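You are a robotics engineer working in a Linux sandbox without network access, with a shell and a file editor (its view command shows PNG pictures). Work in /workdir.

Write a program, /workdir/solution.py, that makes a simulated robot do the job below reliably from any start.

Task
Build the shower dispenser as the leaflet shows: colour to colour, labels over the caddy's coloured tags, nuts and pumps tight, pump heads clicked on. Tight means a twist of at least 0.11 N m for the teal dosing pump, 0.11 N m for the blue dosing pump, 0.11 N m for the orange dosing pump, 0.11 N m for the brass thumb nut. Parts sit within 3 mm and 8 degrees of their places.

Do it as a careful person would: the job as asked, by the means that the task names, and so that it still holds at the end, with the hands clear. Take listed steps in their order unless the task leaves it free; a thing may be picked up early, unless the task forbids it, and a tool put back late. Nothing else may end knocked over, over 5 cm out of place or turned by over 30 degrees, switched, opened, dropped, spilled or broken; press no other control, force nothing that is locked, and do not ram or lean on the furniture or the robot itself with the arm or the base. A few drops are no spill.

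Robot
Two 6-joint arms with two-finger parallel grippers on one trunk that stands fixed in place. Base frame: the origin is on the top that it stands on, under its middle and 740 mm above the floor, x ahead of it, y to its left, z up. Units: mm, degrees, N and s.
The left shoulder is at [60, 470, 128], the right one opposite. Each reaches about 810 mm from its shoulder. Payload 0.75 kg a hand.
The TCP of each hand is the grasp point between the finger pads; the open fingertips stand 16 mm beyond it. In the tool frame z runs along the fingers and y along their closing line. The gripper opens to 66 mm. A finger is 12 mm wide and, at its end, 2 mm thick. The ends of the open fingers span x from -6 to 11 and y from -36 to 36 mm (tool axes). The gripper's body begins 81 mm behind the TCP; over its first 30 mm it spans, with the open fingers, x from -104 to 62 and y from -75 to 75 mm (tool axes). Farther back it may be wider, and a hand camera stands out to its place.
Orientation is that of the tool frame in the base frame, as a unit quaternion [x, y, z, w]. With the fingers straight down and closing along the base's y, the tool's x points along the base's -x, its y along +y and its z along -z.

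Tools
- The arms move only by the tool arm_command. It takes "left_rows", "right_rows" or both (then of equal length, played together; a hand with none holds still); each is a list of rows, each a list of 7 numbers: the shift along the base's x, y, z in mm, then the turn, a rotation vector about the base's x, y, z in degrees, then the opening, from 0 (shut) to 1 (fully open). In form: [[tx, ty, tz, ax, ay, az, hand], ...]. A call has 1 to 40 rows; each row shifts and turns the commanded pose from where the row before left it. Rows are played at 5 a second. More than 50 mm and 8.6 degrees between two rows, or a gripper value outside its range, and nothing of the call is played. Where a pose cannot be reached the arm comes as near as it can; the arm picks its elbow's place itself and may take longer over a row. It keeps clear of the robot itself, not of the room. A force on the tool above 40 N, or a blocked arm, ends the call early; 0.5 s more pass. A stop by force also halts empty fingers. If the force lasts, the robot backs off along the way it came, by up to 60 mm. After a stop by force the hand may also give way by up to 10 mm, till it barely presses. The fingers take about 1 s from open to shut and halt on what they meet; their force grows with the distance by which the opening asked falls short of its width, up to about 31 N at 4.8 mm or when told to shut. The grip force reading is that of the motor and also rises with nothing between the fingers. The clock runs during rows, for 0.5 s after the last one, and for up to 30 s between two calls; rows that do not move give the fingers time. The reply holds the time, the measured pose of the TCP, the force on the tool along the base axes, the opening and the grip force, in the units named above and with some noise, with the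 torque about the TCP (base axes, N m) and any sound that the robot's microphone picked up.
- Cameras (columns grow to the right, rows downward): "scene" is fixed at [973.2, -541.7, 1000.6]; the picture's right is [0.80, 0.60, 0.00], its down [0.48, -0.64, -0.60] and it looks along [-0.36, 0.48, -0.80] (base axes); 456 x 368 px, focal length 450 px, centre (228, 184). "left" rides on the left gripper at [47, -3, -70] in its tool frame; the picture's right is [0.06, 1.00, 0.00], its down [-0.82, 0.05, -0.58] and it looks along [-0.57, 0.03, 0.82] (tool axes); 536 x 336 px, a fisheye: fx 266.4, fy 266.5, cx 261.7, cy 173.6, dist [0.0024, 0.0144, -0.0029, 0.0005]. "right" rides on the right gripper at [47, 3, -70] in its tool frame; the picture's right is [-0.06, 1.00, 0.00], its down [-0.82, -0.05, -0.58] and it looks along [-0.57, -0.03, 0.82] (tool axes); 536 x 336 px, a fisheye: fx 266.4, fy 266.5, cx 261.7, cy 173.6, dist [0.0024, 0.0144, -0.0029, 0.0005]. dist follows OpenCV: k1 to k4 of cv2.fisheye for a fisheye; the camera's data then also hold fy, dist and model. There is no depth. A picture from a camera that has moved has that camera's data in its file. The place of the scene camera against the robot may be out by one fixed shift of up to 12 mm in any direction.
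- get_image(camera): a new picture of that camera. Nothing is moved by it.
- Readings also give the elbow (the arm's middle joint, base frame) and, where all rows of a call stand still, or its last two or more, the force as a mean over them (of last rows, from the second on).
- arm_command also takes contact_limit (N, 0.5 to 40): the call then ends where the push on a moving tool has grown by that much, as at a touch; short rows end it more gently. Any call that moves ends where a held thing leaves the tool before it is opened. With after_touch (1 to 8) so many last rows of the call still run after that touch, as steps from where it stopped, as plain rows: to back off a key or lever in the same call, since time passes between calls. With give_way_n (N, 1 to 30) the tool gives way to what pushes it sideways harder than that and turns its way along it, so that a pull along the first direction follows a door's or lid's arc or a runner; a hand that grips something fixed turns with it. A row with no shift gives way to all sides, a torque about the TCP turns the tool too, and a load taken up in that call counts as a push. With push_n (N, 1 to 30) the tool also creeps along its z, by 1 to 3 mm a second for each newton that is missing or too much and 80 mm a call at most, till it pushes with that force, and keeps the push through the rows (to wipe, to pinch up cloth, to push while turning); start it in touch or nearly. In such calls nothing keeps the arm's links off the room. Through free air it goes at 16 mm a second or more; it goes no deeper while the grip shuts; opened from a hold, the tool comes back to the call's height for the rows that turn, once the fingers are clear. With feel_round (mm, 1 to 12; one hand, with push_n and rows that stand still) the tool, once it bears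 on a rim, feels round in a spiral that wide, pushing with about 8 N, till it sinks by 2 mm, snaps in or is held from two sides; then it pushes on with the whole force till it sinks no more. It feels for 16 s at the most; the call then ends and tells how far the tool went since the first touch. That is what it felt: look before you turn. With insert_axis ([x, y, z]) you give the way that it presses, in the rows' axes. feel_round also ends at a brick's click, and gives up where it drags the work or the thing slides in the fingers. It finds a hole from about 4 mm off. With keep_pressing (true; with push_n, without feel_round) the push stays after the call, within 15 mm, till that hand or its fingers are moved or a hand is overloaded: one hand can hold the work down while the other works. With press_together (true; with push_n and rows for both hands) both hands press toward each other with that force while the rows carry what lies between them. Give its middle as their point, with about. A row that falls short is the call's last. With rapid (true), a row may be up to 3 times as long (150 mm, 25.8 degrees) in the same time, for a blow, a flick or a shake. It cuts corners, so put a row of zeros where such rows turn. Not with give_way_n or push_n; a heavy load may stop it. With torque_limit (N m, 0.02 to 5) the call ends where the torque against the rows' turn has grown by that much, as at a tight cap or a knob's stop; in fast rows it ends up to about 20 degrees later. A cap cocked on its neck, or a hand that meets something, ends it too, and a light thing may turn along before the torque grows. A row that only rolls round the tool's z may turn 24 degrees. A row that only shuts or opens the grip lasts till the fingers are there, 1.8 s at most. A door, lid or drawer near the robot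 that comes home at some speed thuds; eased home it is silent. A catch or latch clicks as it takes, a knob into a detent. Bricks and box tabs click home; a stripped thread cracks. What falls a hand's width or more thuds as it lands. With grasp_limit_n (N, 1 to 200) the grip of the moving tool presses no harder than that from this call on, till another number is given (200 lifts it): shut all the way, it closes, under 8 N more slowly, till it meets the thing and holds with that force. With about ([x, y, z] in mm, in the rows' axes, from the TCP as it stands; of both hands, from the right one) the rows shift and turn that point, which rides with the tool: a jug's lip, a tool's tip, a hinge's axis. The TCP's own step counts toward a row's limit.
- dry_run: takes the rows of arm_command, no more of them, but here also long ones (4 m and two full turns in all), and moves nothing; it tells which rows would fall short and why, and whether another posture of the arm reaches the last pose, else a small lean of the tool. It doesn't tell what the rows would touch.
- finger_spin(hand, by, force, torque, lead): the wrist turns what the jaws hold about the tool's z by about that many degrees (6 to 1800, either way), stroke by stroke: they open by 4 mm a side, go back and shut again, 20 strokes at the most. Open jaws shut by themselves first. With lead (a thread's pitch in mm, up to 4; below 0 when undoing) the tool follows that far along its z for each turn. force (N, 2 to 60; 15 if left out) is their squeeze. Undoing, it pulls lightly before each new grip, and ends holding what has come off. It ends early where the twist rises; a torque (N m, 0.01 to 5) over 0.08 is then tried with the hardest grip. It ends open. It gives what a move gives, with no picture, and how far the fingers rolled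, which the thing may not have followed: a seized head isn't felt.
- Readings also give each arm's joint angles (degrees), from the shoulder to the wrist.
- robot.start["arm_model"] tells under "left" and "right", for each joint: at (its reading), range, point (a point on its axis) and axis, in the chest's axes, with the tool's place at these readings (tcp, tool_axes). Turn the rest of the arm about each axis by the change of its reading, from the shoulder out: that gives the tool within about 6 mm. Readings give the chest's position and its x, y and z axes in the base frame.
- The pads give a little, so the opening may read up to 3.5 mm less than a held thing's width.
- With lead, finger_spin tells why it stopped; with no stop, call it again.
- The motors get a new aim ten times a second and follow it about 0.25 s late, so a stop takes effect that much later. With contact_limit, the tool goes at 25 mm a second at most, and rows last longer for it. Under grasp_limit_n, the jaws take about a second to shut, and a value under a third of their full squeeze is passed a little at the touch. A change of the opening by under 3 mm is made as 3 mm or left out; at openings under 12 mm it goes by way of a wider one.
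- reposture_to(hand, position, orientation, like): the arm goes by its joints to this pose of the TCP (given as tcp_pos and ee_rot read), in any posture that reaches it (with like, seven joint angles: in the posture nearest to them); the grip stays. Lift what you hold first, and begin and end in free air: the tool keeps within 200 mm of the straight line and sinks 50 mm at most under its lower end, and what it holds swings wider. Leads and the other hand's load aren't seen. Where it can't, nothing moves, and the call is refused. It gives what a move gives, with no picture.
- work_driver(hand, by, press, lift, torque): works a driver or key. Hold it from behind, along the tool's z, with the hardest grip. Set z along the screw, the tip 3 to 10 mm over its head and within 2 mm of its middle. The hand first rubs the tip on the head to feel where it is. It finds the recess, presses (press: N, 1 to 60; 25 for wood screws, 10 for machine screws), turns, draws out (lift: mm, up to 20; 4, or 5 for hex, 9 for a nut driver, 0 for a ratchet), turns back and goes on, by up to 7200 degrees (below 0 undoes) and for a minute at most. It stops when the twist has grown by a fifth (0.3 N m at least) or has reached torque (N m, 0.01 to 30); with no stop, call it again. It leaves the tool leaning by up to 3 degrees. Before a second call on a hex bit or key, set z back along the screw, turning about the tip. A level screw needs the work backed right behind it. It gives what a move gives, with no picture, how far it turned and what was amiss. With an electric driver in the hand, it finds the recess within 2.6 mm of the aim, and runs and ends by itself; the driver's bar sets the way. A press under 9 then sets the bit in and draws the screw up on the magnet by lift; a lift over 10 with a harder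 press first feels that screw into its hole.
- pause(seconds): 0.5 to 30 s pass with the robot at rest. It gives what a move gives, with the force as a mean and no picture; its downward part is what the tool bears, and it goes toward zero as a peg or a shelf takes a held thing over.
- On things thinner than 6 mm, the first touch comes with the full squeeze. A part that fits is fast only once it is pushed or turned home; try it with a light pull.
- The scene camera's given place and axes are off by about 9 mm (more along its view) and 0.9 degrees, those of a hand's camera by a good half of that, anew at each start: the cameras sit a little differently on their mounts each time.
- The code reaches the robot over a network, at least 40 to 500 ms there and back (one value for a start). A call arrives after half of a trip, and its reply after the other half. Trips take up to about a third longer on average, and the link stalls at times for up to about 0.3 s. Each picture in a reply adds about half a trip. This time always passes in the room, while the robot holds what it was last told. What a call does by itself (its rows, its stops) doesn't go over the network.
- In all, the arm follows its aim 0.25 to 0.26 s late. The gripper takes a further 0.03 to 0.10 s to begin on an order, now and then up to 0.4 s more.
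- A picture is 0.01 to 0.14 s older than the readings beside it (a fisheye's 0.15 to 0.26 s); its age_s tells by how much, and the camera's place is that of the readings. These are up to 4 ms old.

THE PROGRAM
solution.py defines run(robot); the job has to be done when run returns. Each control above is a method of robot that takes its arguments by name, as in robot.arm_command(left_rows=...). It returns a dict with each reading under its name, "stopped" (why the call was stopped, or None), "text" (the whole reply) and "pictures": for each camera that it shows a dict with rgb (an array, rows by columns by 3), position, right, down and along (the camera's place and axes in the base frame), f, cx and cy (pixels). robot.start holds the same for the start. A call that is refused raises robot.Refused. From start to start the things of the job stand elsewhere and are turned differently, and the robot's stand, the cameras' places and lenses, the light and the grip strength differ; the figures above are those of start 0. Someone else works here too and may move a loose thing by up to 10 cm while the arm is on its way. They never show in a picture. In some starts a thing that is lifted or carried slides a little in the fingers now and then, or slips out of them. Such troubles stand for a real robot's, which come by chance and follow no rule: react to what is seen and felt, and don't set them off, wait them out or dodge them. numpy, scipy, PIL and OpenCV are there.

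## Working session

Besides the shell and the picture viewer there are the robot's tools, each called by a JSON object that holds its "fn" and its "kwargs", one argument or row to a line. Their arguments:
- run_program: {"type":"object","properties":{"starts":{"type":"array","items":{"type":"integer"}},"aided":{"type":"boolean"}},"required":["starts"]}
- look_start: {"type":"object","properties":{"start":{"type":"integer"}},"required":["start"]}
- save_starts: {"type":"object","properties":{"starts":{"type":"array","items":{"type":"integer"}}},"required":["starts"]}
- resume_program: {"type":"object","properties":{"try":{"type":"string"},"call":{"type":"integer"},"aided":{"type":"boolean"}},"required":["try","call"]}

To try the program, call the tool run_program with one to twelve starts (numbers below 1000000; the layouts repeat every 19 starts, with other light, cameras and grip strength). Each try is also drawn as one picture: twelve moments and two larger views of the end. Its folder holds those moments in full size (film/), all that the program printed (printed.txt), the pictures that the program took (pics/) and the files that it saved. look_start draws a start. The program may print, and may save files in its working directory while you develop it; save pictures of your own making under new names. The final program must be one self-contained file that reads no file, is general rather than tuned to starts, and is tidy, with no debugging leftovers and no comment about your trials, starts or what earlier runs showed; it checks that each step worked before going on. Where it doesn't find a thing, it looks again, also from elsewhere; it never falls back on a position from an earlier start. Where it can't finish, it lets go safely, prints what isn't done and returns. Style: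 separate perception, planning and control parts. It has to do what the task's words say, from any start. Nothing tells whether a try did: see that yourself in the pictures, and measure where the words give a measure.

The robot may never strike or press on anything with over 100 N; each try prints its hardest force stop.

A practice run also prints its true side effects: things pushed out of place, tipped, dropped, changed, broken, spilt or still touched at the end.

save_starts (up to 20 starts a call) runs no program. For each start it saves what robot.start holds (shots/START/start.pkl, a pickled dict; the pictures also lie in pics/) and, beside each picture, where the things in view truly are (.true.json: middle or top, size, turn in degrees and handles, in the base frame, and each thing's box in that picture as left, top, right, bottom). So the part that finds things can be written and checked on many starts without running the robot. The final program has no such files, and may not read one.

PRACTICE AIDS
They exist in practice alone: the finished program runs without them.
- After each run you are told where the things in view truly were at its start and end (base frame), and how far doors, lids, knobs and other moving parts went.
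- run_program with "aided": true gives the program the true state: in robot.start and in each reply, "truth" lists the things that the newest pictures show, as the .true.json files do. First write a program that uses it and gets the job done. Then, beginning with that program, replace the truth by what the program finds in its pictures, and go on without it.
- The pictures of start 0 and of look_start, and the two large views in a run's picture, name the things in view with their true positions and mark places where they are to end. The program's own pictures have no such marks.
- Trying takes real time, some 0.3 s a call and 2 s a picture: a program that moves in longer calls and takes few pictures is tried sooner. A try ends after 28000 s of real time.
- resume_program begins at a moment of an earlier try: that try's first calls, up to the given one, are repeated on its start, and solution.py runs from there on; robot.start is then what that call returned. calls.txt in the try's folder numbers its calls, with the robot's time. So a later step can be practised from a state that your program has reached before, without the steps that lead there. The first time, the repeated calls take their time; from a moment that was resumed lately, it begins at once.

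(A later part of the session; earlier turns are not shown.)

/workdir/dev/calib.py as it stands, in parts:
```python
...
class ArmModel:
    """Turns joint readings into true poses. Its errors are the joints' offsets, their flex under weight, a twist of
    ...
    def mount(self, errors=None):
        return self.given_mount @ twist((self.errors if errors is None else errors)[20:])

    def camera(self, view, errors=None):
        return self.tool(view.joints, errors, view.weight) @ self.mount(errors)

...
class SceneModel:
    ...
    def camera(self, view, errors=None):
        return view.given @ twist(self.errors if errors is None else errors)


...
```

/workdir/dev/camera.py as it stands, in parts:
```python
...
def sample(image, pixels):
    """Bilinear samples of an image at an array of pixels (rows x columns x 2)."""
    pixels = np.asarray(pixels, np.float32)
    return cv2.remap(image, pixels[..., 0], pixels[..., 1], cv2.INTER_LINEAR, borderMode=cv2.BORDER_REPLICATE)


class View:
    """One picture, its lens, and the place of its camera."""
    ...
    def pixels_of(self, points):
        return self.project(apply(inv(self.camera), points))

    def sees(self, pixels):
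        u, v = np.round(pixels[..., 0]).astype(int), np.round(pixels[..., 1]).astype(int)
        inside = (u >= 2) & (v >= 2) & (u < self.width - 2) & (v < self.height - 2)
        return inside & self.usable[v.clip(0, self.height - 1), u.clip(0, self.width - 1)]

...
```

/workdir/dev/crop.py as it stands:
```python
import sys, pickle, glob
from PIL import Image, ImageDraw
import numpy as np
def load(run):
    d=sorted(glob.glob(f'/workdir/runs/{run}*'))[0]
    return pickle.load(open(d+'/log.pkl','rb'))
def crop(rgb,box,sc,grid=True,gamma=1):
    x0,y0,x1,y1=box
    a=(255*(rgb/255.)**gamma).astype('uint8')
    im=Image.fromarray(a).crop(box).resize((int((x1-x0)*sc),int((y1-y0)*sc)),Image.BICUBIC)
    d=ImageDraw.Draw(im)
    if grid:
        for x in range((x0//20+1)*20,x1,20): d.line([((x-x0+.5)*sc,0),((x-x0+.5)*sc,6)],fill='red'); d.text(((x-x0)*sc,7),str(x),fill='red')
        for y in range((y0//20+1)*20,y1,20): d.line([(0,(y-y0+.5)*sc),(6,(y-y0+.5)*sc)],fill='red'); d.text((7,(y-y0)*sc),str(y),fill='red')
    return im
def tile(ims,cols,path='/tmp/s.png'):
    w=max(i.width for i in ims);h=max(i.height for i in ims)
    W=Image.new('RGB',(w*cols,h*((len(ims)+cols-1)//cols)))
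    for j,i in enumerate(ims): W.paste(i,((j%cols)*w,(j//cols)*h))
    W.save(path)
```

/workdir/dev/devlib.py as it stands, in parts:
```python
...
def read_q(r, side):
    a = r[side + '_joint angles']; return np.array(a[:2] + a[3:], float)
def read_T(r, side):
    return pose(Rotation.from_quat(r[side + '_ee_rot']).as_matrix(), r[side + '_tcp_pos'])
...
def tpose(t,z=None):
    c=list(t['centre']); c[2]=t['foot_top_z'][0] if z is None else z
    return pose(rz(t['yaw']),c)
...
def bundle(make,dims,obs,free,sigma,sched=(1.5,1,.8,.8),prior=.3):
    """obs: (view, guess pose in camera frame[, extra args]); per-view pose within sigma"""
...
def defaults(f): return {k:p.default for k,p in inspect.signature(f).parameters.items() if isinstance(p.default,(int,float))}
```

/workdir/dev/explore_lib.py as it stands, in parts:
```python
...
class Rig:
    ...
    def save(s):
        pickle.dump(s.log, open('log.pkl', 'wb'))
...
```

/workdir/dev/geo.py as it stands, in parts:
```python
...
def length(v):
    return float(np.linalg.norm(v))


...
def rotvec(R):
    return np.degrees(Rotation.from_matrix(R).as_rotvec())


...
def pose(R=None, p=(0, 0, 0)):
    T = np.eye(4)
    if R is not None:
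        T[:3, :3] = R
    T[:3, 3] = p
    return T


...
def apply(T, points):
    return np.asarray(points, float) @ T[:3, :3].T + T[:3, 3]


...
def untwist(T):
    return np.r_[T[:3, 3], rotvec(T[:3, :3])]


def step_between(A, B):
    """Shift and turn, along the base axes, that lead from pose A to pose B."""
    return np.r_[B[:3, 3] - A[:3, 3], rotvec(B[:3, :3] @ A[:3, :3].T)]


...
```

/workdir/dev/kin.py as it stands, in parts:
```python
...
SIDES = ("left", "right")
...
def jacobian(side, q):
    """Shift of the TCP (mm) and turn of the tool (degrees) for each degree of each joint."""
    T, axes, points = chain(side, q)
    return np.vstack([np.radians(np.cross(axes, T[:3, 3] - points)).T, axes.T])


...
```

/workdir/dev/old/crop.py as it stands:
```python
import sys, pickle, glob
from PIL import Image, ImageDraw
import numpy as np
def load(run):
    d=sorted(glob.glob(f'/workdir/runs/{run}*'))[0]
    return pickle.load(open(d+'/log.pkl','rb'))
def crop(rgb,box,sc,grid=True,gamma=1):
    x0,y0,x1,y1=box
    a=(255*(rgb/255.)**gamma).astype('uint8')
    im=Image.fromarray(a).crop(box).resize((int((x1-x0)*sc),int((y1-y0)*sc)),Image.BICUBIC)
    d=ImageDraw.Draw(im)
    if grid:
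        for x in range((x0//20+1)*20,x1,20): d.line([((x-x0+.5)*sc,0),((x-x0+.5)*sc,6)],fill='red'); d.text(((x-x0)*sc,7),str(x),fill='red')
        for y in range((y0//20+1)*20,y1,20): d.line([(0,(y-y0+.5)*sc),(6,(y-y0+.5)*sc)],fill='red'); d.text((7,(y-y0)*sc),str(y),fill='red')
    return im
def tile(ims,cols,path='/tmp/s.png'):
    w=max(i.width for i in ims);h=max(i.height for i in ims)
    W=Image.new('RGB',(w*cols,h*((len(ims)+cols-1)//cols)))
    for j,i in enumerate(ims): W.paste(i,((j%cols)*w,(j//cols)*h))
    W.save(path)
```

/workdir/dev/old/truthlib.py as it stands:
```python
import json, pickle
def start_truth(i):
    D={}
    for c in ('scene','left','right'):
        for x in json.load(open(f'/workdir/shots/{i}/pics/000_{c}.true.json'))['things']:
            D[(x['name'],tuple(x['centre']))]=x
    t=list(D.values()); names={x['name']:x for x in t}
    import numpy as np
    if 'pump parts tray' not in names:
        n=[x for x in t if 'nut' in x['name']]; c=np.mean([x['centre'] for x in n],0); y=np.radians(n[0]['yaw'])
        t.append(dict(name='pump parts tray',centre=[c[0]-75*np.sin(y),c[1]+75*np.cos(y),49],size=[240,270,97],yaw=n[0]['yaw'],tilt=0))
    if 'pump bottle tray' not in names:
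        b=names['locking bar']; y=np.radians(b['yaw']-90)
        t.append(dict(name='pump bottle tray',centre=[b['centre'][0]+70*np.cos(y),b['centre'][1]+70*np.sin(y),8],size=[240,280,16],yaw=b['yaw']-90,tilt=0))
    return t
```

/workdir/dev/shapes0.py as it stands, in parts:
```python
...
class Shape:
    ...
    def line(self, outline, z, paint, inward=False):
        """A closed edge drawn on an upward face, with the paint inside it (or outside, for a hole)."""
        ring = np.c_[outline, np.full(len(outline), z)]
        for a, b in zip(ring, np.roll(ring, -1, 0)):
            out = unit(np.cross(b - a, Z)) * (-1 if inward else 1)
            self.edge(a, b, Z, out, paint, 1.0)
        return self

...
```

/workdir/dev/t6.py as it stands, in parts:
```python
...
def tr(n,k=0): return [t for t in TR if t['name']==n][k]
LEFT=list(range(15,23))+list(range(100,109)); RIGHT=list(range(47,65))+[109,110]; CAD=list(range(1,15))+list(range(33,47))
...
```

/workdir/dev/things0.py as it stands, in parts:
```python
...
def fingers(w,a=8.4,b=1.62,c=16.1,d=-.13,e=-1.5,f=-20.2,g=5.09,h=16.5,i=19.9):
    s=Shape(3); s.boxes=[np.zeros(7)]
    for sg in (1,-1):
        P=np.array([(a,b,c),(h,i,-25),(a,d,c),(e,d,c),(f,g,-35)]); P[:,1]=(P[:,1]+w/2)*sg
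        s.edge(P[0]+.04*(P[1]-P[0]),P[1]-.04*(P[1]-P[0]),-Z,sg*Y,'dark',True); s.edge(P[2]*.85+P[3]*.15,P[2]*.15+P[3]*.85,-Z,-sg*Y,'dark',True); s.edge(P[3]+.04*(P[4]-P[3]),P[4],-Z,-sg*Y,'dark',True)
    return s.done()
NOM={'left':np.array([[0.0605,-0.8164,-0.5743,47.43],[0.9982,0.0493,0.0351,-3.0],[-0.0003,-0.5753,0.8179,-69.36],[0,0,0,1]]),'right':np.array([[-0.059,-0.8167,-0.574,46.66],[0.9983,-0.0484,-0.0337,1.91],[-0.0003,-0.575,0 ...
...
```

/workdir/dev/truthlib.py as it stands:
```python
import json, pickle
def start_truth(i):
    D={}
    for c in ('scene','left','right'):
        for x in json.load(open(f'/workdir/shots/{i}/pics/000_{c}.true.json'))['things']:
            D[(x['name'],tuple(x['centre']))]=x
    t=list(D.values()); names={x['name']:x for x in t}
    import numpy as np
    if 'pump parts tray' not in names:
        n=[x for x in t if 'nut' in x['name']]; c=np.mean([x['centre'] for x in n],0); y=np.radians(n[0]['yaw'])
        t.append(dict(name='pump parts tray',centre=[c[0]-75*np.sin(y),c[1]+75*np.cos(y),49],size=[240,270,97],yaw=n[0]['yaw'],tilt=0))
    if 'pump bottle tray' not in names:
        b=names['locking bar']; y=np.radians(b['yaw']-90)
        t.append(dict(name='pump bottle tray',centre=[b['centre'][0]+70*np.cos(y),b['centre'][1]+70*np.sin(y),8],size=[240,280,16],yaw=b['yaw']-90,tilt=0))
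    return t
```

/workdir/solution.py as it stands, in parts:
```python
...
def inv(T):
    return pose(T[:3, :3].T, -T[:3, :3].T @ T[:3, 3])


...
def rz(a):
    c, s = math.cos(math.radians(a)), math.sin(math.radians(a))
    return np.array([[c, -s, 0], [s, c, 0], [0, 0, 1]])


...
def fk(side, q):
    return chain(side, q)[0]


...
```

View /tmp/s.png

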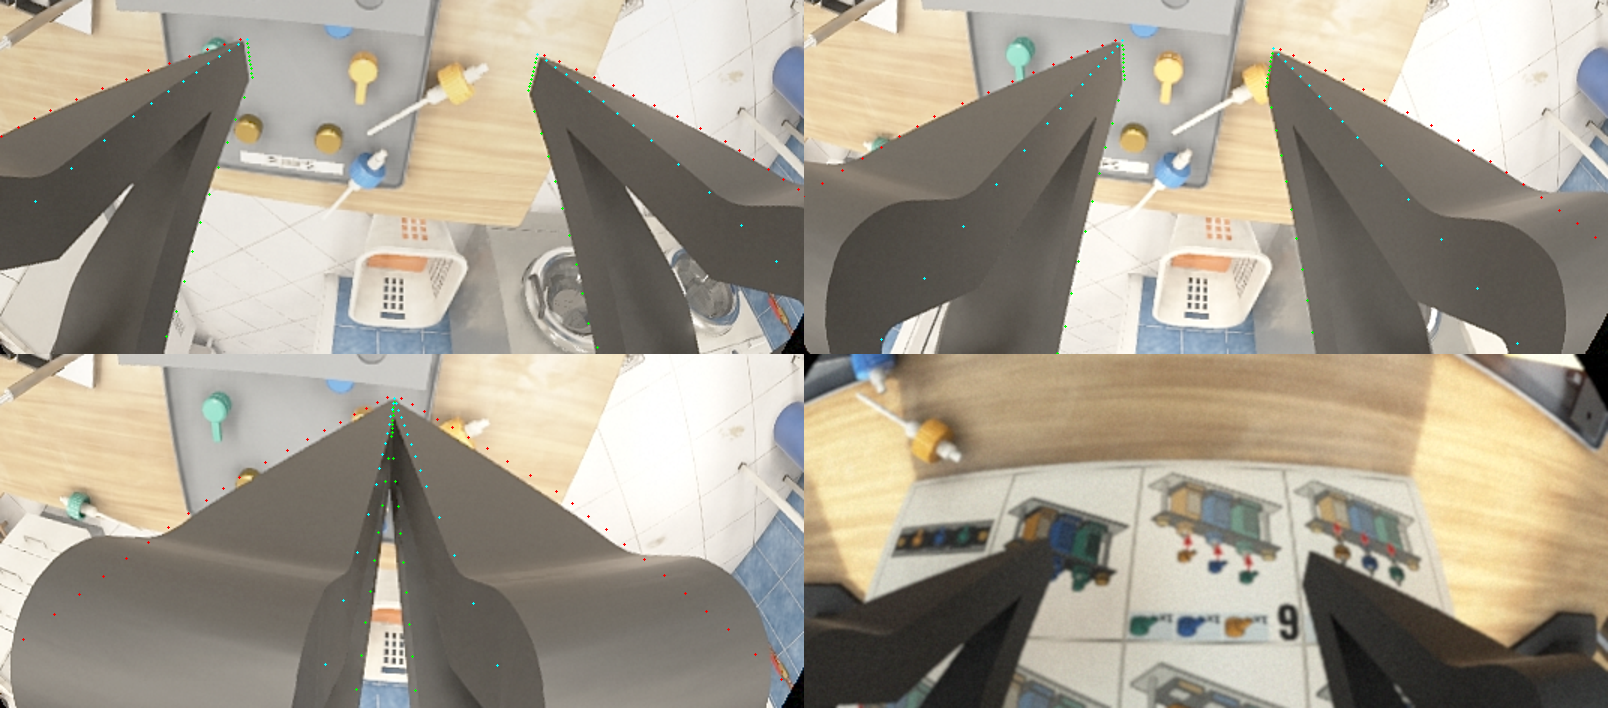

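```bash
cd /workdir/dev && cat t3.py | head -30; cat > f2.py <<'E'
from devlib import *
L=load('005')
cal=pickle.load(open('/tmp/cal8c.pkl','rb'))
obs={}
for h,ids in (('left',[23,25,27,31,3,8]),('right',[24,26,28,32,35,40])):
    m=ArmModel(h,NOM[h]); m.errors=cal[h]
    obs[h]=[(View(L[i]['pic']),inv(m.mount()),L[i]['read'][h+'_gripper_width']) for i in ids]
    d=defaults(fingers)
    bundle(fingers,d,obs[h],[k for k in d],[.01]*3+[.01]*3,(5,4,2.5,1.5,1,.8),prior=.1)
d,Ts=bundle(fingers,d,obs['left']+obs['right'],[k for k in d],[.3]*3+[.05]*3,(5,4,2.5,1.5,1,.8),prior=.1)
for o,T in zip(obs['left']+obs['right'],Ts): print(o[2],untwist(inv(o[1])@T))
E
python f2.py
```

```text
from devlib import *
L=load('005'); err,W,dims=pickle.load(open('/tmp/cal8.pkl','rb')); models={h:ArmModel(h,NOM[h]) for h in SIDES}
for h in SIDES: models[h].errors=err[h]
V={i:mkview(L[i],models) for i in range(1,65)}
M={'left':finger_mask([V[i] for i in range(1,23)]),'right':finger_mask([V[i] for i in range(33,65)])}
for i in V: V[i].usable=M[L[i]['cam']]
print({k:v for k,v in L[1]['pic'].items() if k!='rgb'})
import copy
free=list(dims)
for h,ids in (('left',range(1,15)),('right',range(33,47))):
    d=dict(dims); Ts=[inv(V[i].camera)@W for i in ids]; lens=np.zeros(6); v0=copy.copy(V[ids[0]])
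    def setl(v,x): v.focal=v0.focal*(1+x[:2]/100); v.centre=v0.centre+x[2:4]; v.dist=v0.dist+np.r_[x[4:6]/100,0,0]
    for sp in (3,2,1.5,1,.8,.8):
        sh=caddy(**d); D=[(caddy(**{**d,f:d[f]+1e-5}).points-sh.points)/1e-5 for f in free]; n=len(free)+6
        pr=np.r_[[50 if f in('L','W') else .3 for f in free],[.1]*6]; H=np.diag(pr); b=np.zeros(n); b[free.index('L')]=50*(266-d['L']); b[free.index('W')]=50*(80-d['W']); back=[];R=[]
        for i,T in zip(ids,Ts):
            v=V[i]; setl(v,lens); idx,pix,nor=visible_edges(v,sh,T); off,w=edge_offsets(v,pix,nor,sh.paints[idx],sp); R.append(off[w>.5]); w=np.sqrt(w)/(.4*sp)/2; p=sh.points[idx]
            jac=lambda q:((v.project(apply(T,q))-pix)*nor).sum(1)/1e-2*w
            A=np.array([jac(apply(twist(e*1e-2),p)) for e in np.eye(6)]).T; B=[jac(p+1e-2*x[idx]) for x in D]
            for e in np.eye(6): setl(v,lens+1e-2*e); B.append(jac(p))
            setl(v,lens); B=np.array(B).T; r=off*w; Ai=np.linalg.inv(A.T@A); H+=B.T@B-B.T@A@Ai@A.T@B; b+=B.T@r-B.T@A@Ai@A.T@r; back.append((Ai,A,B,r))
        x=np.linalg.solve(H,b); lens+=x[-6:]
        for f,e in zip(free,x): d[f]+=e
        Ts=[T@twist(Ai@A.T@(r-B@x)) for T,(Ai,A,B,r) in zip(Ts,back)]
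    print(h,{k:round(float(v),2) for k,v in d.items()},lens,np.sqrt(np.diag(np.linalg.inv(H)))[-6:],np.concatenate(R).std())
    if h=='left': ims=[zoom(V[i],sh,T,660,420) for i,T in zip(ids,Ts) if i in (2,8)]
tile(ims,2)
a=8.57±0.12 b=0.89±0.39 c=15.27±0.17 d=0.21±0.06 e=-2.01±0.11 f=-20.04±0.14 g=5.24±0.06 h=16.44±0.10 i=18.99±0.26 | rms 0.49 swell -0.0
a=7.60±0.14 b=4.37±0.50 c=15.39±0.21 d=-0.17±0.07 e=-1.12±0.14 f=-19.65±0.17 g=5.05±0.07 h=18.62±0.13 i=16.02±0.34 | rms 0.94 swell -0.01
a=7.19±0.24 b=5.78±0.54 c=14.93±0.22 d=-0.09±0.06 e=-1.44±0.16 f=-19.95±0.22 g=5.18±0.08 h=15.00±0.22 i=23.74±0.55 | rms 0.37 swell -0.01
50.0 [-0.11 -0.2  -0.31  0.03  0.01 -0.01]
33.0 [-0.3  -0.21 -0.45  0.03  0.02 -0.02]
17.0 [-0.72 -0.18 -0.24  0.05  0.01 -0.05]
66.0 [ 0.07 -0.21 -0.46  0.02  0.    0.  ]
66.0 [ 0.09 -0.23 -0.51  0.05 -0.   -0.02]
66.0 [ 0.1  -0.24 -0.5   0.04  0.   -0.04]
50.0 [ 0.21  0.08  0.36  0.19  0.   -0.5 ]
33.0 [ 0.02  0.05  0.21  0.2  -0.01 -0.35]
17.0 [-0.21  0.06  0.1   0.16 -0.   -0.18]
66.0 [ 0.27  0.1   0.62  0.21 -0.01 -0.56]
66.0 [ 0.29  0.1   0.56  0.2  -0.02 -0.56]
66.0 [ 0.29  0.1   0.61  0.18 -0.01 -0.54]
```

```bash
cd /workdir/dev && cat > f3.py <<'E'
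from t6 import *
def ortho(v,T,x0,x1,y0,y1,sc,step=20):
    xs=np.arange(x0,x1,1/sc); ys=np.arange(y1,y0,-1/sc); P=np.stack(np.meshgrid(xs,ys)+[np.zeros((len(ys),len(xs)))],-1) if isinstance(np.meshgrid(xs,ys),list) else np.stack([*np.meshgrid(xs,ys),np.zeros((len(ys),len(xs)))],-1)
    im=Image.fromarray(sample(v.rgb,v.pixels_of(apply(T,P))).clip(0,255).astype('uint8')); d=ImageDraw.Draw(im)
    for x in range(-(-x0//step)*step,x1,step): d.line([((x-x0)*sc,0),((x-x0)*sc,5)],fill='red'); d.text(((x-x0)*sc-5,6),str(x),fill='red')
    for y in range(-(-y0//step)*step,y1,step): d.line([(0,(y1-y)*sc),(5,(y1-y)*sc)],fill='red'); d.text((7,(y1-y)*sc-5),str(y),fill='red')
    return im
if __name__=='__main__':
    t=tr('pump parts tray'); T=pose(rz(t['yaw']),t['centre'][:2]+[97])
    vs=[i for i in LEFT if V[i].sees(V[i].pixels_of(apply(T,[(-90,95,0),(90,95,0)]))).sum()>=1]; print(vs,[apply(inv(T),V[i].camera[:3,3]).round() for i in vs])
    ims=[ortho(V[i],T,-140,140,20,150,1.8) for i in vs[:6]]
    C=[W for g,W in zip(G,P) if g[0][0]=='caddy'][0]; print(C)
    F=C@pose(rx(90),(0,-27.6,0)); cv=[i for i in CAD if apply(inv(F),V[i].camera[:3,3])[2]>40]; print(cv)
    ims+=[ortho(V[i],F,-125,125,-10,50,2) for i in cv[:2]]
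    t=tr('teal pump bottle'); F=tpose(t)@pose(rx(90),(0,-24,0)); cv=sorted(RIGHT,key=lambda i:-apply(inv(F),V[i].camera[:3,3])[2]); print(cv)
    ims+=[ortho(V[cv[0]],F,-200,50,0,125,2)]
    tile(ims,3)
E
python f3.py
```

```text
0.8809323310852051
[-0.12 -0.16 -0.41  0.35  0.54  5.66  0.    0.02  0.09 -0.06  0.03  0.12  1.81  0.48 -1.71 -0.08  0.    0.   -0.05 -0.07 -0.18 -2.6   6.55  0.08  0.23  0.12]
[-0.74 -0.17  0.15  1.92  2.21  4.03  0.   -0.   -0.08 -0.03  0.18 -0.04  5.88 -1.84 -1.02  0.01  0.18 -0.    0.64  0.5  -1.23 -4.03  6.46  0.1   0.19  0.18]
[15, 16, 17, 18, 19, 21, 22] [array([-19., 139.,  83.]), array([-29.,  -5., 239.]), array([-86.,   5., 223.]), array([  2.,  86., 162.]), array([  2.,  99., 178.]), array([131., -29., 206.]), array([-21., -18., 153.])]
[[  0.23  -0.97   0.   448.64]
 [  0.97   0.23   0.    -4.36]
 [ -0.     0.     1.    -0.1 ]
 [  0.     0.     0.     1.  ]]
[37, 42]
[54, 57, 59, 58, 56, 47, 55, 109, 51, 48, 62, 52, 53, 50, 49, 110, 64, 63, 60, 61]
```

View /tmp/s.png

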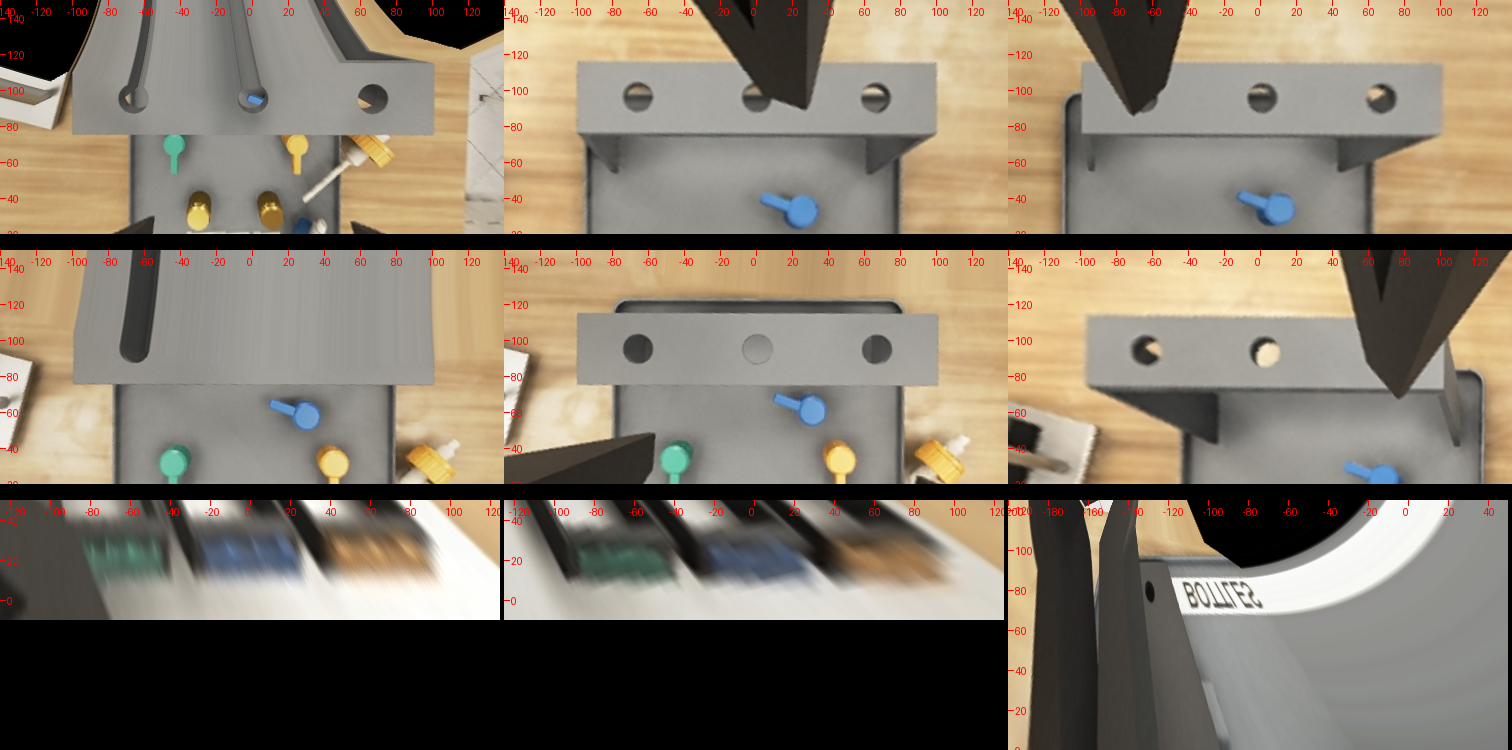

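```bash
cd /workdir/dev && cat > f4.py <<'E'
from f3 import *
ims=[]
for c in ('teal','orange'):
  t=tr(c+' pump bottle')
  for k in range(4):
    F=tpose(t)@pose(rz(90*k))@pose(rx(90),(0,-24,0))
    def sc(i):
        e=apply(inv(F),V[i].camera[:3,3])-(0,50,0); return e[2]/length(e)*V[i].sees(V[i].pixels_of(apply(F,[(-15,30,0),(15,30,0),(-15,80,0),(15,80,0)]))).mean()
    i=max(RIGHT+CAD,key=sc); ims.append(ortho(V[i],F,-40,40,0,125,2,10))
t=tr('locking bar'); F=tpose(t,16)
ims2=sorted(RIGHT,key=lambda i:-V[i].sees(V[i].pixels_of(apply(F,[(x,y,0) for x in range(-130,131,20) for y in (-25,25)]))).sum())
tile(ims,8,'/tmp/a.png'); tile([ortho(V[i],F,-160,160,-50,50,2) for i in ims2[:4]],2,'/tmp/b.png')
a,b=Image.open('/tmp/a.png'),Image.open('/tmp/b.png'); W=Image.new('RGB',(1280,650)); W.paste(a,(0,0)); W.paste(b,(0,250)); W.save('/tmp/s.png')
E
python f4.py >/dev/null
```

```text
(no output)
```

View /tmp/s.png

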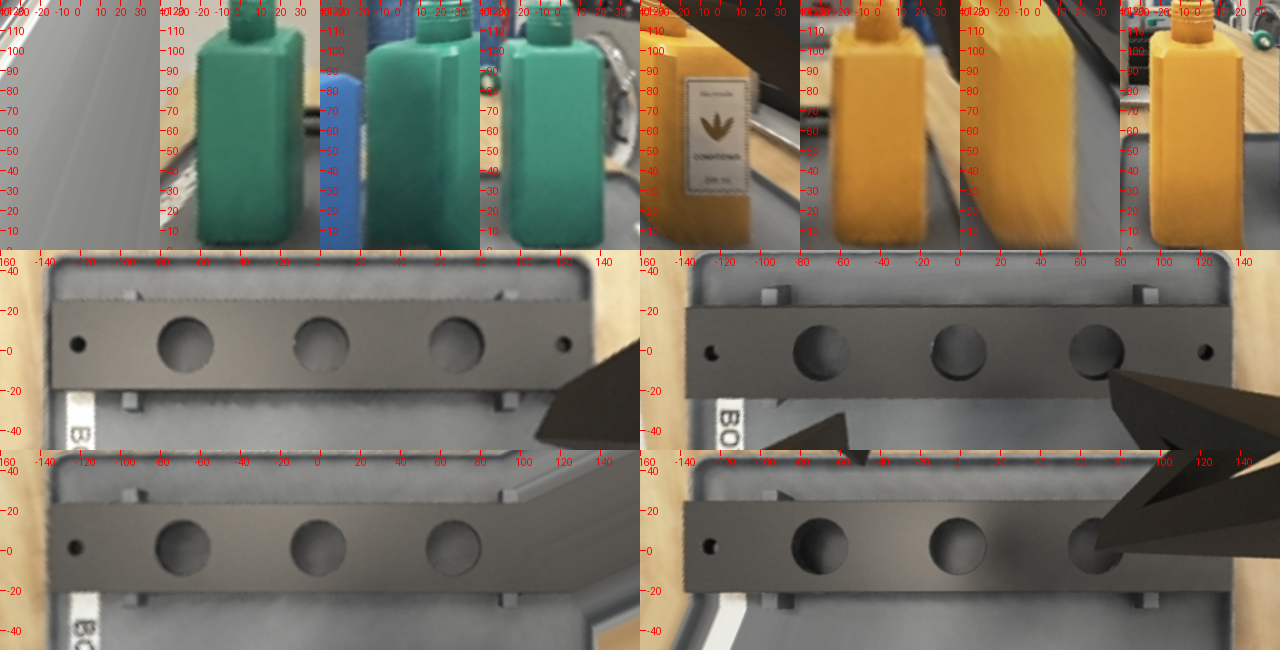

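```bash
cd /workdir/dev && cp kin.py calib.py camera.py shapes.py things0.py old/ && cat > f5.py <<'E'
from devlib import *
L=load('005')
cal=pickle.load(open('/tmp/cal8c.pkl','rb'))
def fing(w,a=8.4,c=15.4,d=-.1,e=-1.5,f=-20.,g=5.1,h=16.3): return fingers(w,a,1.6,c,d,e,f,g,h,20)
obs=[]
for h,ids in (('left',[31,3,8,12]),('right',[32,35,40,44])):
    m=ArmModel(h,NOM[h]); m.errors=cal[h]
    obs+=[(View(L[i]['pic']),pose()@inv(m.mount())@pose(rz(-.56 if h=='right' else 0)),66) for i in ids]
d=defaults(fing)
d,Ts=bundle(fing,d,obs,[k for k in d],[.3]*3+[.05,.05,.1],(5,4,2.5,1.5,1,.8),prior=.1)
for o,T in zip(obs,Ts): print(o[2],untwist(inv(o[1])@T))
v=obs[0][0]; yy,xx=np.nonzero(v.rgb.max(2)<6); print(np.percentile(np.hypot(xx-v.centre[0],yy-v.centre[1]),[1,5,50]), v.centre, v.focal)
print({k:x for k,x in L[3]['read'].items() if k.startswith('left')}, {k:x for k,x in L[3]['pic'].items() if k!='rgb'})
import glob
for i in (0,1,2,3,19):
    s=pickle.load(open(f'/workdir/shots/{i}/start.pkl','rb'))
    print([ (untwist(inv(NOM[h])@inv(read_T(s,h))@View(s['pictures'][h]).given), s[h+'_tcp_pos']) for h in SIDES])
E
python f5.py
```

```text
a=9.24±0.55 c=13.50±1.59 d=-0.73±0.68 e=-0.36±0.97 f=-15.64±1.22 g=2.91±0.66 h=16.42±0.11 | rms 0.25 swell -0.0
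66 [-0.11 -0.3  -0.49 -0.01  0.    0.03]
66 [-0.12 -0.33 -0.44  0.    0.01 -0.05]
66 [-0.08 -0.35 -0.53 -0.01  0.01 -0.05]
66 [-0.11 -0.32 -0.49 -0.    0.   -0.01]
66 [ 0.09 -0.01  0.54  0.03  0.   -0.33]
66 [ 0.11 -0.02  0.46 -0.   -0.01 -0.33]
66 [ 0.12 -0.01  0.46  0.01 -0.01 -0.33]
66 [ 0.11 -0.01  0.47  0.   -0.01 -0.33]
[305.08 305.87 309.98] [261.2 173.1] [266.4 266.5]
{'left_tcp_pos': [439.2, 61.5, 220.3], 'left_ee_rot': [0.909, 0.392, 0.087, 0.113], 'left_force': [-1.9, 1.6, -0.2], 'left_wrist_torque': [-0.01, 0.07, 0.03], 'left_gripper_width': 66.0, 'left_finger_force': 0.1, 'left_joint angles': [49.1, 32.3, 0.0, 45.7, -5.6, 86.5, -84.7], 'left_elbow': [198.0, 311.1, 350.2], "left joints allow a turn about the tool's z of": [90.0, -260.0]} {'position': array([452.7, 107.4, 289.7]), 'right': array([ 0.73, -0.62,  0.28]), 'down': array([-0.66, -0.55,  0.51]), 'along': array([-0.16, -0.56, -0.81]), 'f': 266.4, 'cx': 261.7, 'cy': 173.6, 'fy': 266.5, 'dist': array([ 0.  ,  0.01, -0.  ,  0.  ]), 'model': 'fisheye', 'age_s': 0.219}
[(array([-0.12, -0.03, -0.06,  0.07,  0.04, -0.06]), [429.5, 333.2, 217.7]), (array([-0.04, -0.12, -0.26,  0.03,  0.02,  0.01]), [386.1, -629.9, 206.8])]
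[(array([0.07, 0.04, 0.12, 0.09, 0.01, 0.02]), [279.0, 219.4, 300.5]), (array([ 0.05,  0.17, -0.2 ,  0.04,  0.15,  0.  ]), [275.0, -84.5, 269.8])]
[(array([ 0.14,  0.12,  0.02, -0.03, -0.09, -0.16]), [361.0, 209.3, 217.6]), (array([-0.25, -0.08, -0.11, -0.02, -0.06, -0.06]), [368.4, -661.7, 207.4])]
[(array([-0.09, -0.11, -0.12, -0.12, -0.05,  0.03]), [381.0, 310.9, 263.1]), (array([ 0.11,  0.03,  0.22, -0.06, -0.12, -0.05]), [373.3, -652.8, 206.3])]
[(array([ 0.21,  0.3 , -0.19,  0.09, -0.06,  0.01]), [438.8, 413.2, 241.6]), (array([-0.08,  0.16, -0.31,  0.03, -0.03,  0.01]), [385.9, -629.7, 206.7])]
```

```bash
cd /workdir/dev && cat > f6.py <<'E'
from devlib import *
L=load('005')
def lsq(side,T,q0):
    q=q0.copy(); w=np.array([1/.1]*3+[1/.07]*3)
    for _ in range(2):
        J=jacobian(side,q)*w[:,None]
        q=q+np.linalg.solve(J.T@J+np.eye(6)/.04**2,J.T@(step_between(fk(side,q),T)*w)+(q0-q)/.04**2)
    return q
for h in SIDES:
    R=[];R2=[];R3=[]
    for l in L:
        if l['cam']==h:
            T=read_T(l['read'],h); q=read_q(l['read'],h); G=View(l['pic']).given@inv(NOM[h])
            R.append(untwist(inv(G)@T)); R2.append(untwist(inv(G)@fk(h,q))); R3.append(untwist(inv(G)@fk(h,lsq(h,T,q))))
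    for r in (R,R2,R3): print(h,np.mean(r,0),np.std(r,0))
cal=pickle.load(open('/tmp/cal8c.pkl','rb'))
def fing(w,a=8.4,e=-1.5,f=-20.,g=5.1,h=16.3): return fingers(w,a,1.6,16,0,e,f,g,h,20)
obs=[]
for h,ids in (('left',[31,3,8,12]),('right',[32,35,40,44])):
    m=ArmModel(h,NOM[h]); m.errors=cal[h]
    obs+=[(View(L[i]['pic']),pose()@inv(m.mount())@pose(rz(-.8 if h=='right' else 0)),66) for i in ids]
d=defaults(fing)
d,Ts=bundle(fing,d,obs,[k for k in d],[.5]*3+[.05,.05,.2],(5,4,2.5,1.5,1,.8),prior=.1)
for o,T in list(zip(obs,Ts))[::4]: print(o[2],untwist(inv(o[1])@T))
E
python f6.py
```

```text
left [-0.09 -0.1   0.05 -0.02 -0.05  0.1 ] [0.24 0.24 0.16 0.08 0.08 0.08]
left [-0.06 -0.19  0.12 -0.01 -0.01  0.15] [0.29 0.31 0.34 0.08 0.08 0.08]
left [-0.09 -0.11  0.06 -0.01 -0.02  0.14] [0.23 0.22 0.17 0.08 0.09 0.06]
right [-0.04 -0.17  0.03  0.02 -0.02  0.08] [0.23 0.23 0.23 0.1  0.14 0.08]
right [ 0.07 -0.12  0.13  0.03  0.03  0.01] [0.27 0.32 0.29 0.1  0.12 0.08]
right [-0.03 -0.17  0.04  0.03  0.01  0.03] [0.22 0.22 0.23 0.1  0.12 0.08]
a=8.65±0.18 e=-1.44±0.18 f=-17.30±0.73 g=3.74±0.38 h=16.66±0.18 | rms 0.23 swell -0.05
66 [-0.1  -0.24 -1.25 -0.02  0.01  0.04]
66 [ 0.06 -0.07  0.01 -0.    0.   -0.16]
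```

```bash
cd /workdir/dev && cat > f7.py <<'E'
from devlib import *
C=pickle.load(open('/workdir/runs/006_start8/calls.pkl','rb'))
A=[c[3] for c in C if c[0] in('z','x','y','fine','rnd')]
T=[read_T(r,'right') for r in A]; print(np.std([step_between(T[0],t) for t in T],0), np.std([read_q(r,'right') for r in A],0))
L=load('005')
print([ (View(L[i]['pic']).given[:3,3], rotvec(View(L[i]['pic']).given[:3,:3]), L[i]['read']['left_tcp_pos']) for i in (23,25,27,29,31)])
print([float(x) for x in L[3]['pic']['position']],[float(x) for x in L[3]['pic']['right']])
E
python f7.py
```

```text
[0.05 0.   0.05 0.   0.   0.  ] [0. 0. 0. 0. 0. 0.]
[(array([354.5, 395.5, 318.8]), array([104.34, 111.48,  34.04]), [401.3, 398.2, 248.7]), (array([354.5, 395.5, 318.3]), array([104.3 , 111.35,  34.02]), [401.5, 398.0, 248.5]), (array([354.5, 395.6, 318.6]), array([104.4 , 111.48,  33.91]), [401.0, 398.1, 248.5]), (array([354.6, 395.5, 318.3]), array([104.36, 111.38,  33.86]), [401.2, 397.8, 248.2]), (array([354.4, 396. , 318.3]), array([104.47, 111.28,  34.09]), [401.1, 398.3, 248.1])]
[452.7, 107.4, 289.7] [0.7329, -0.6202, 0.2796]
```

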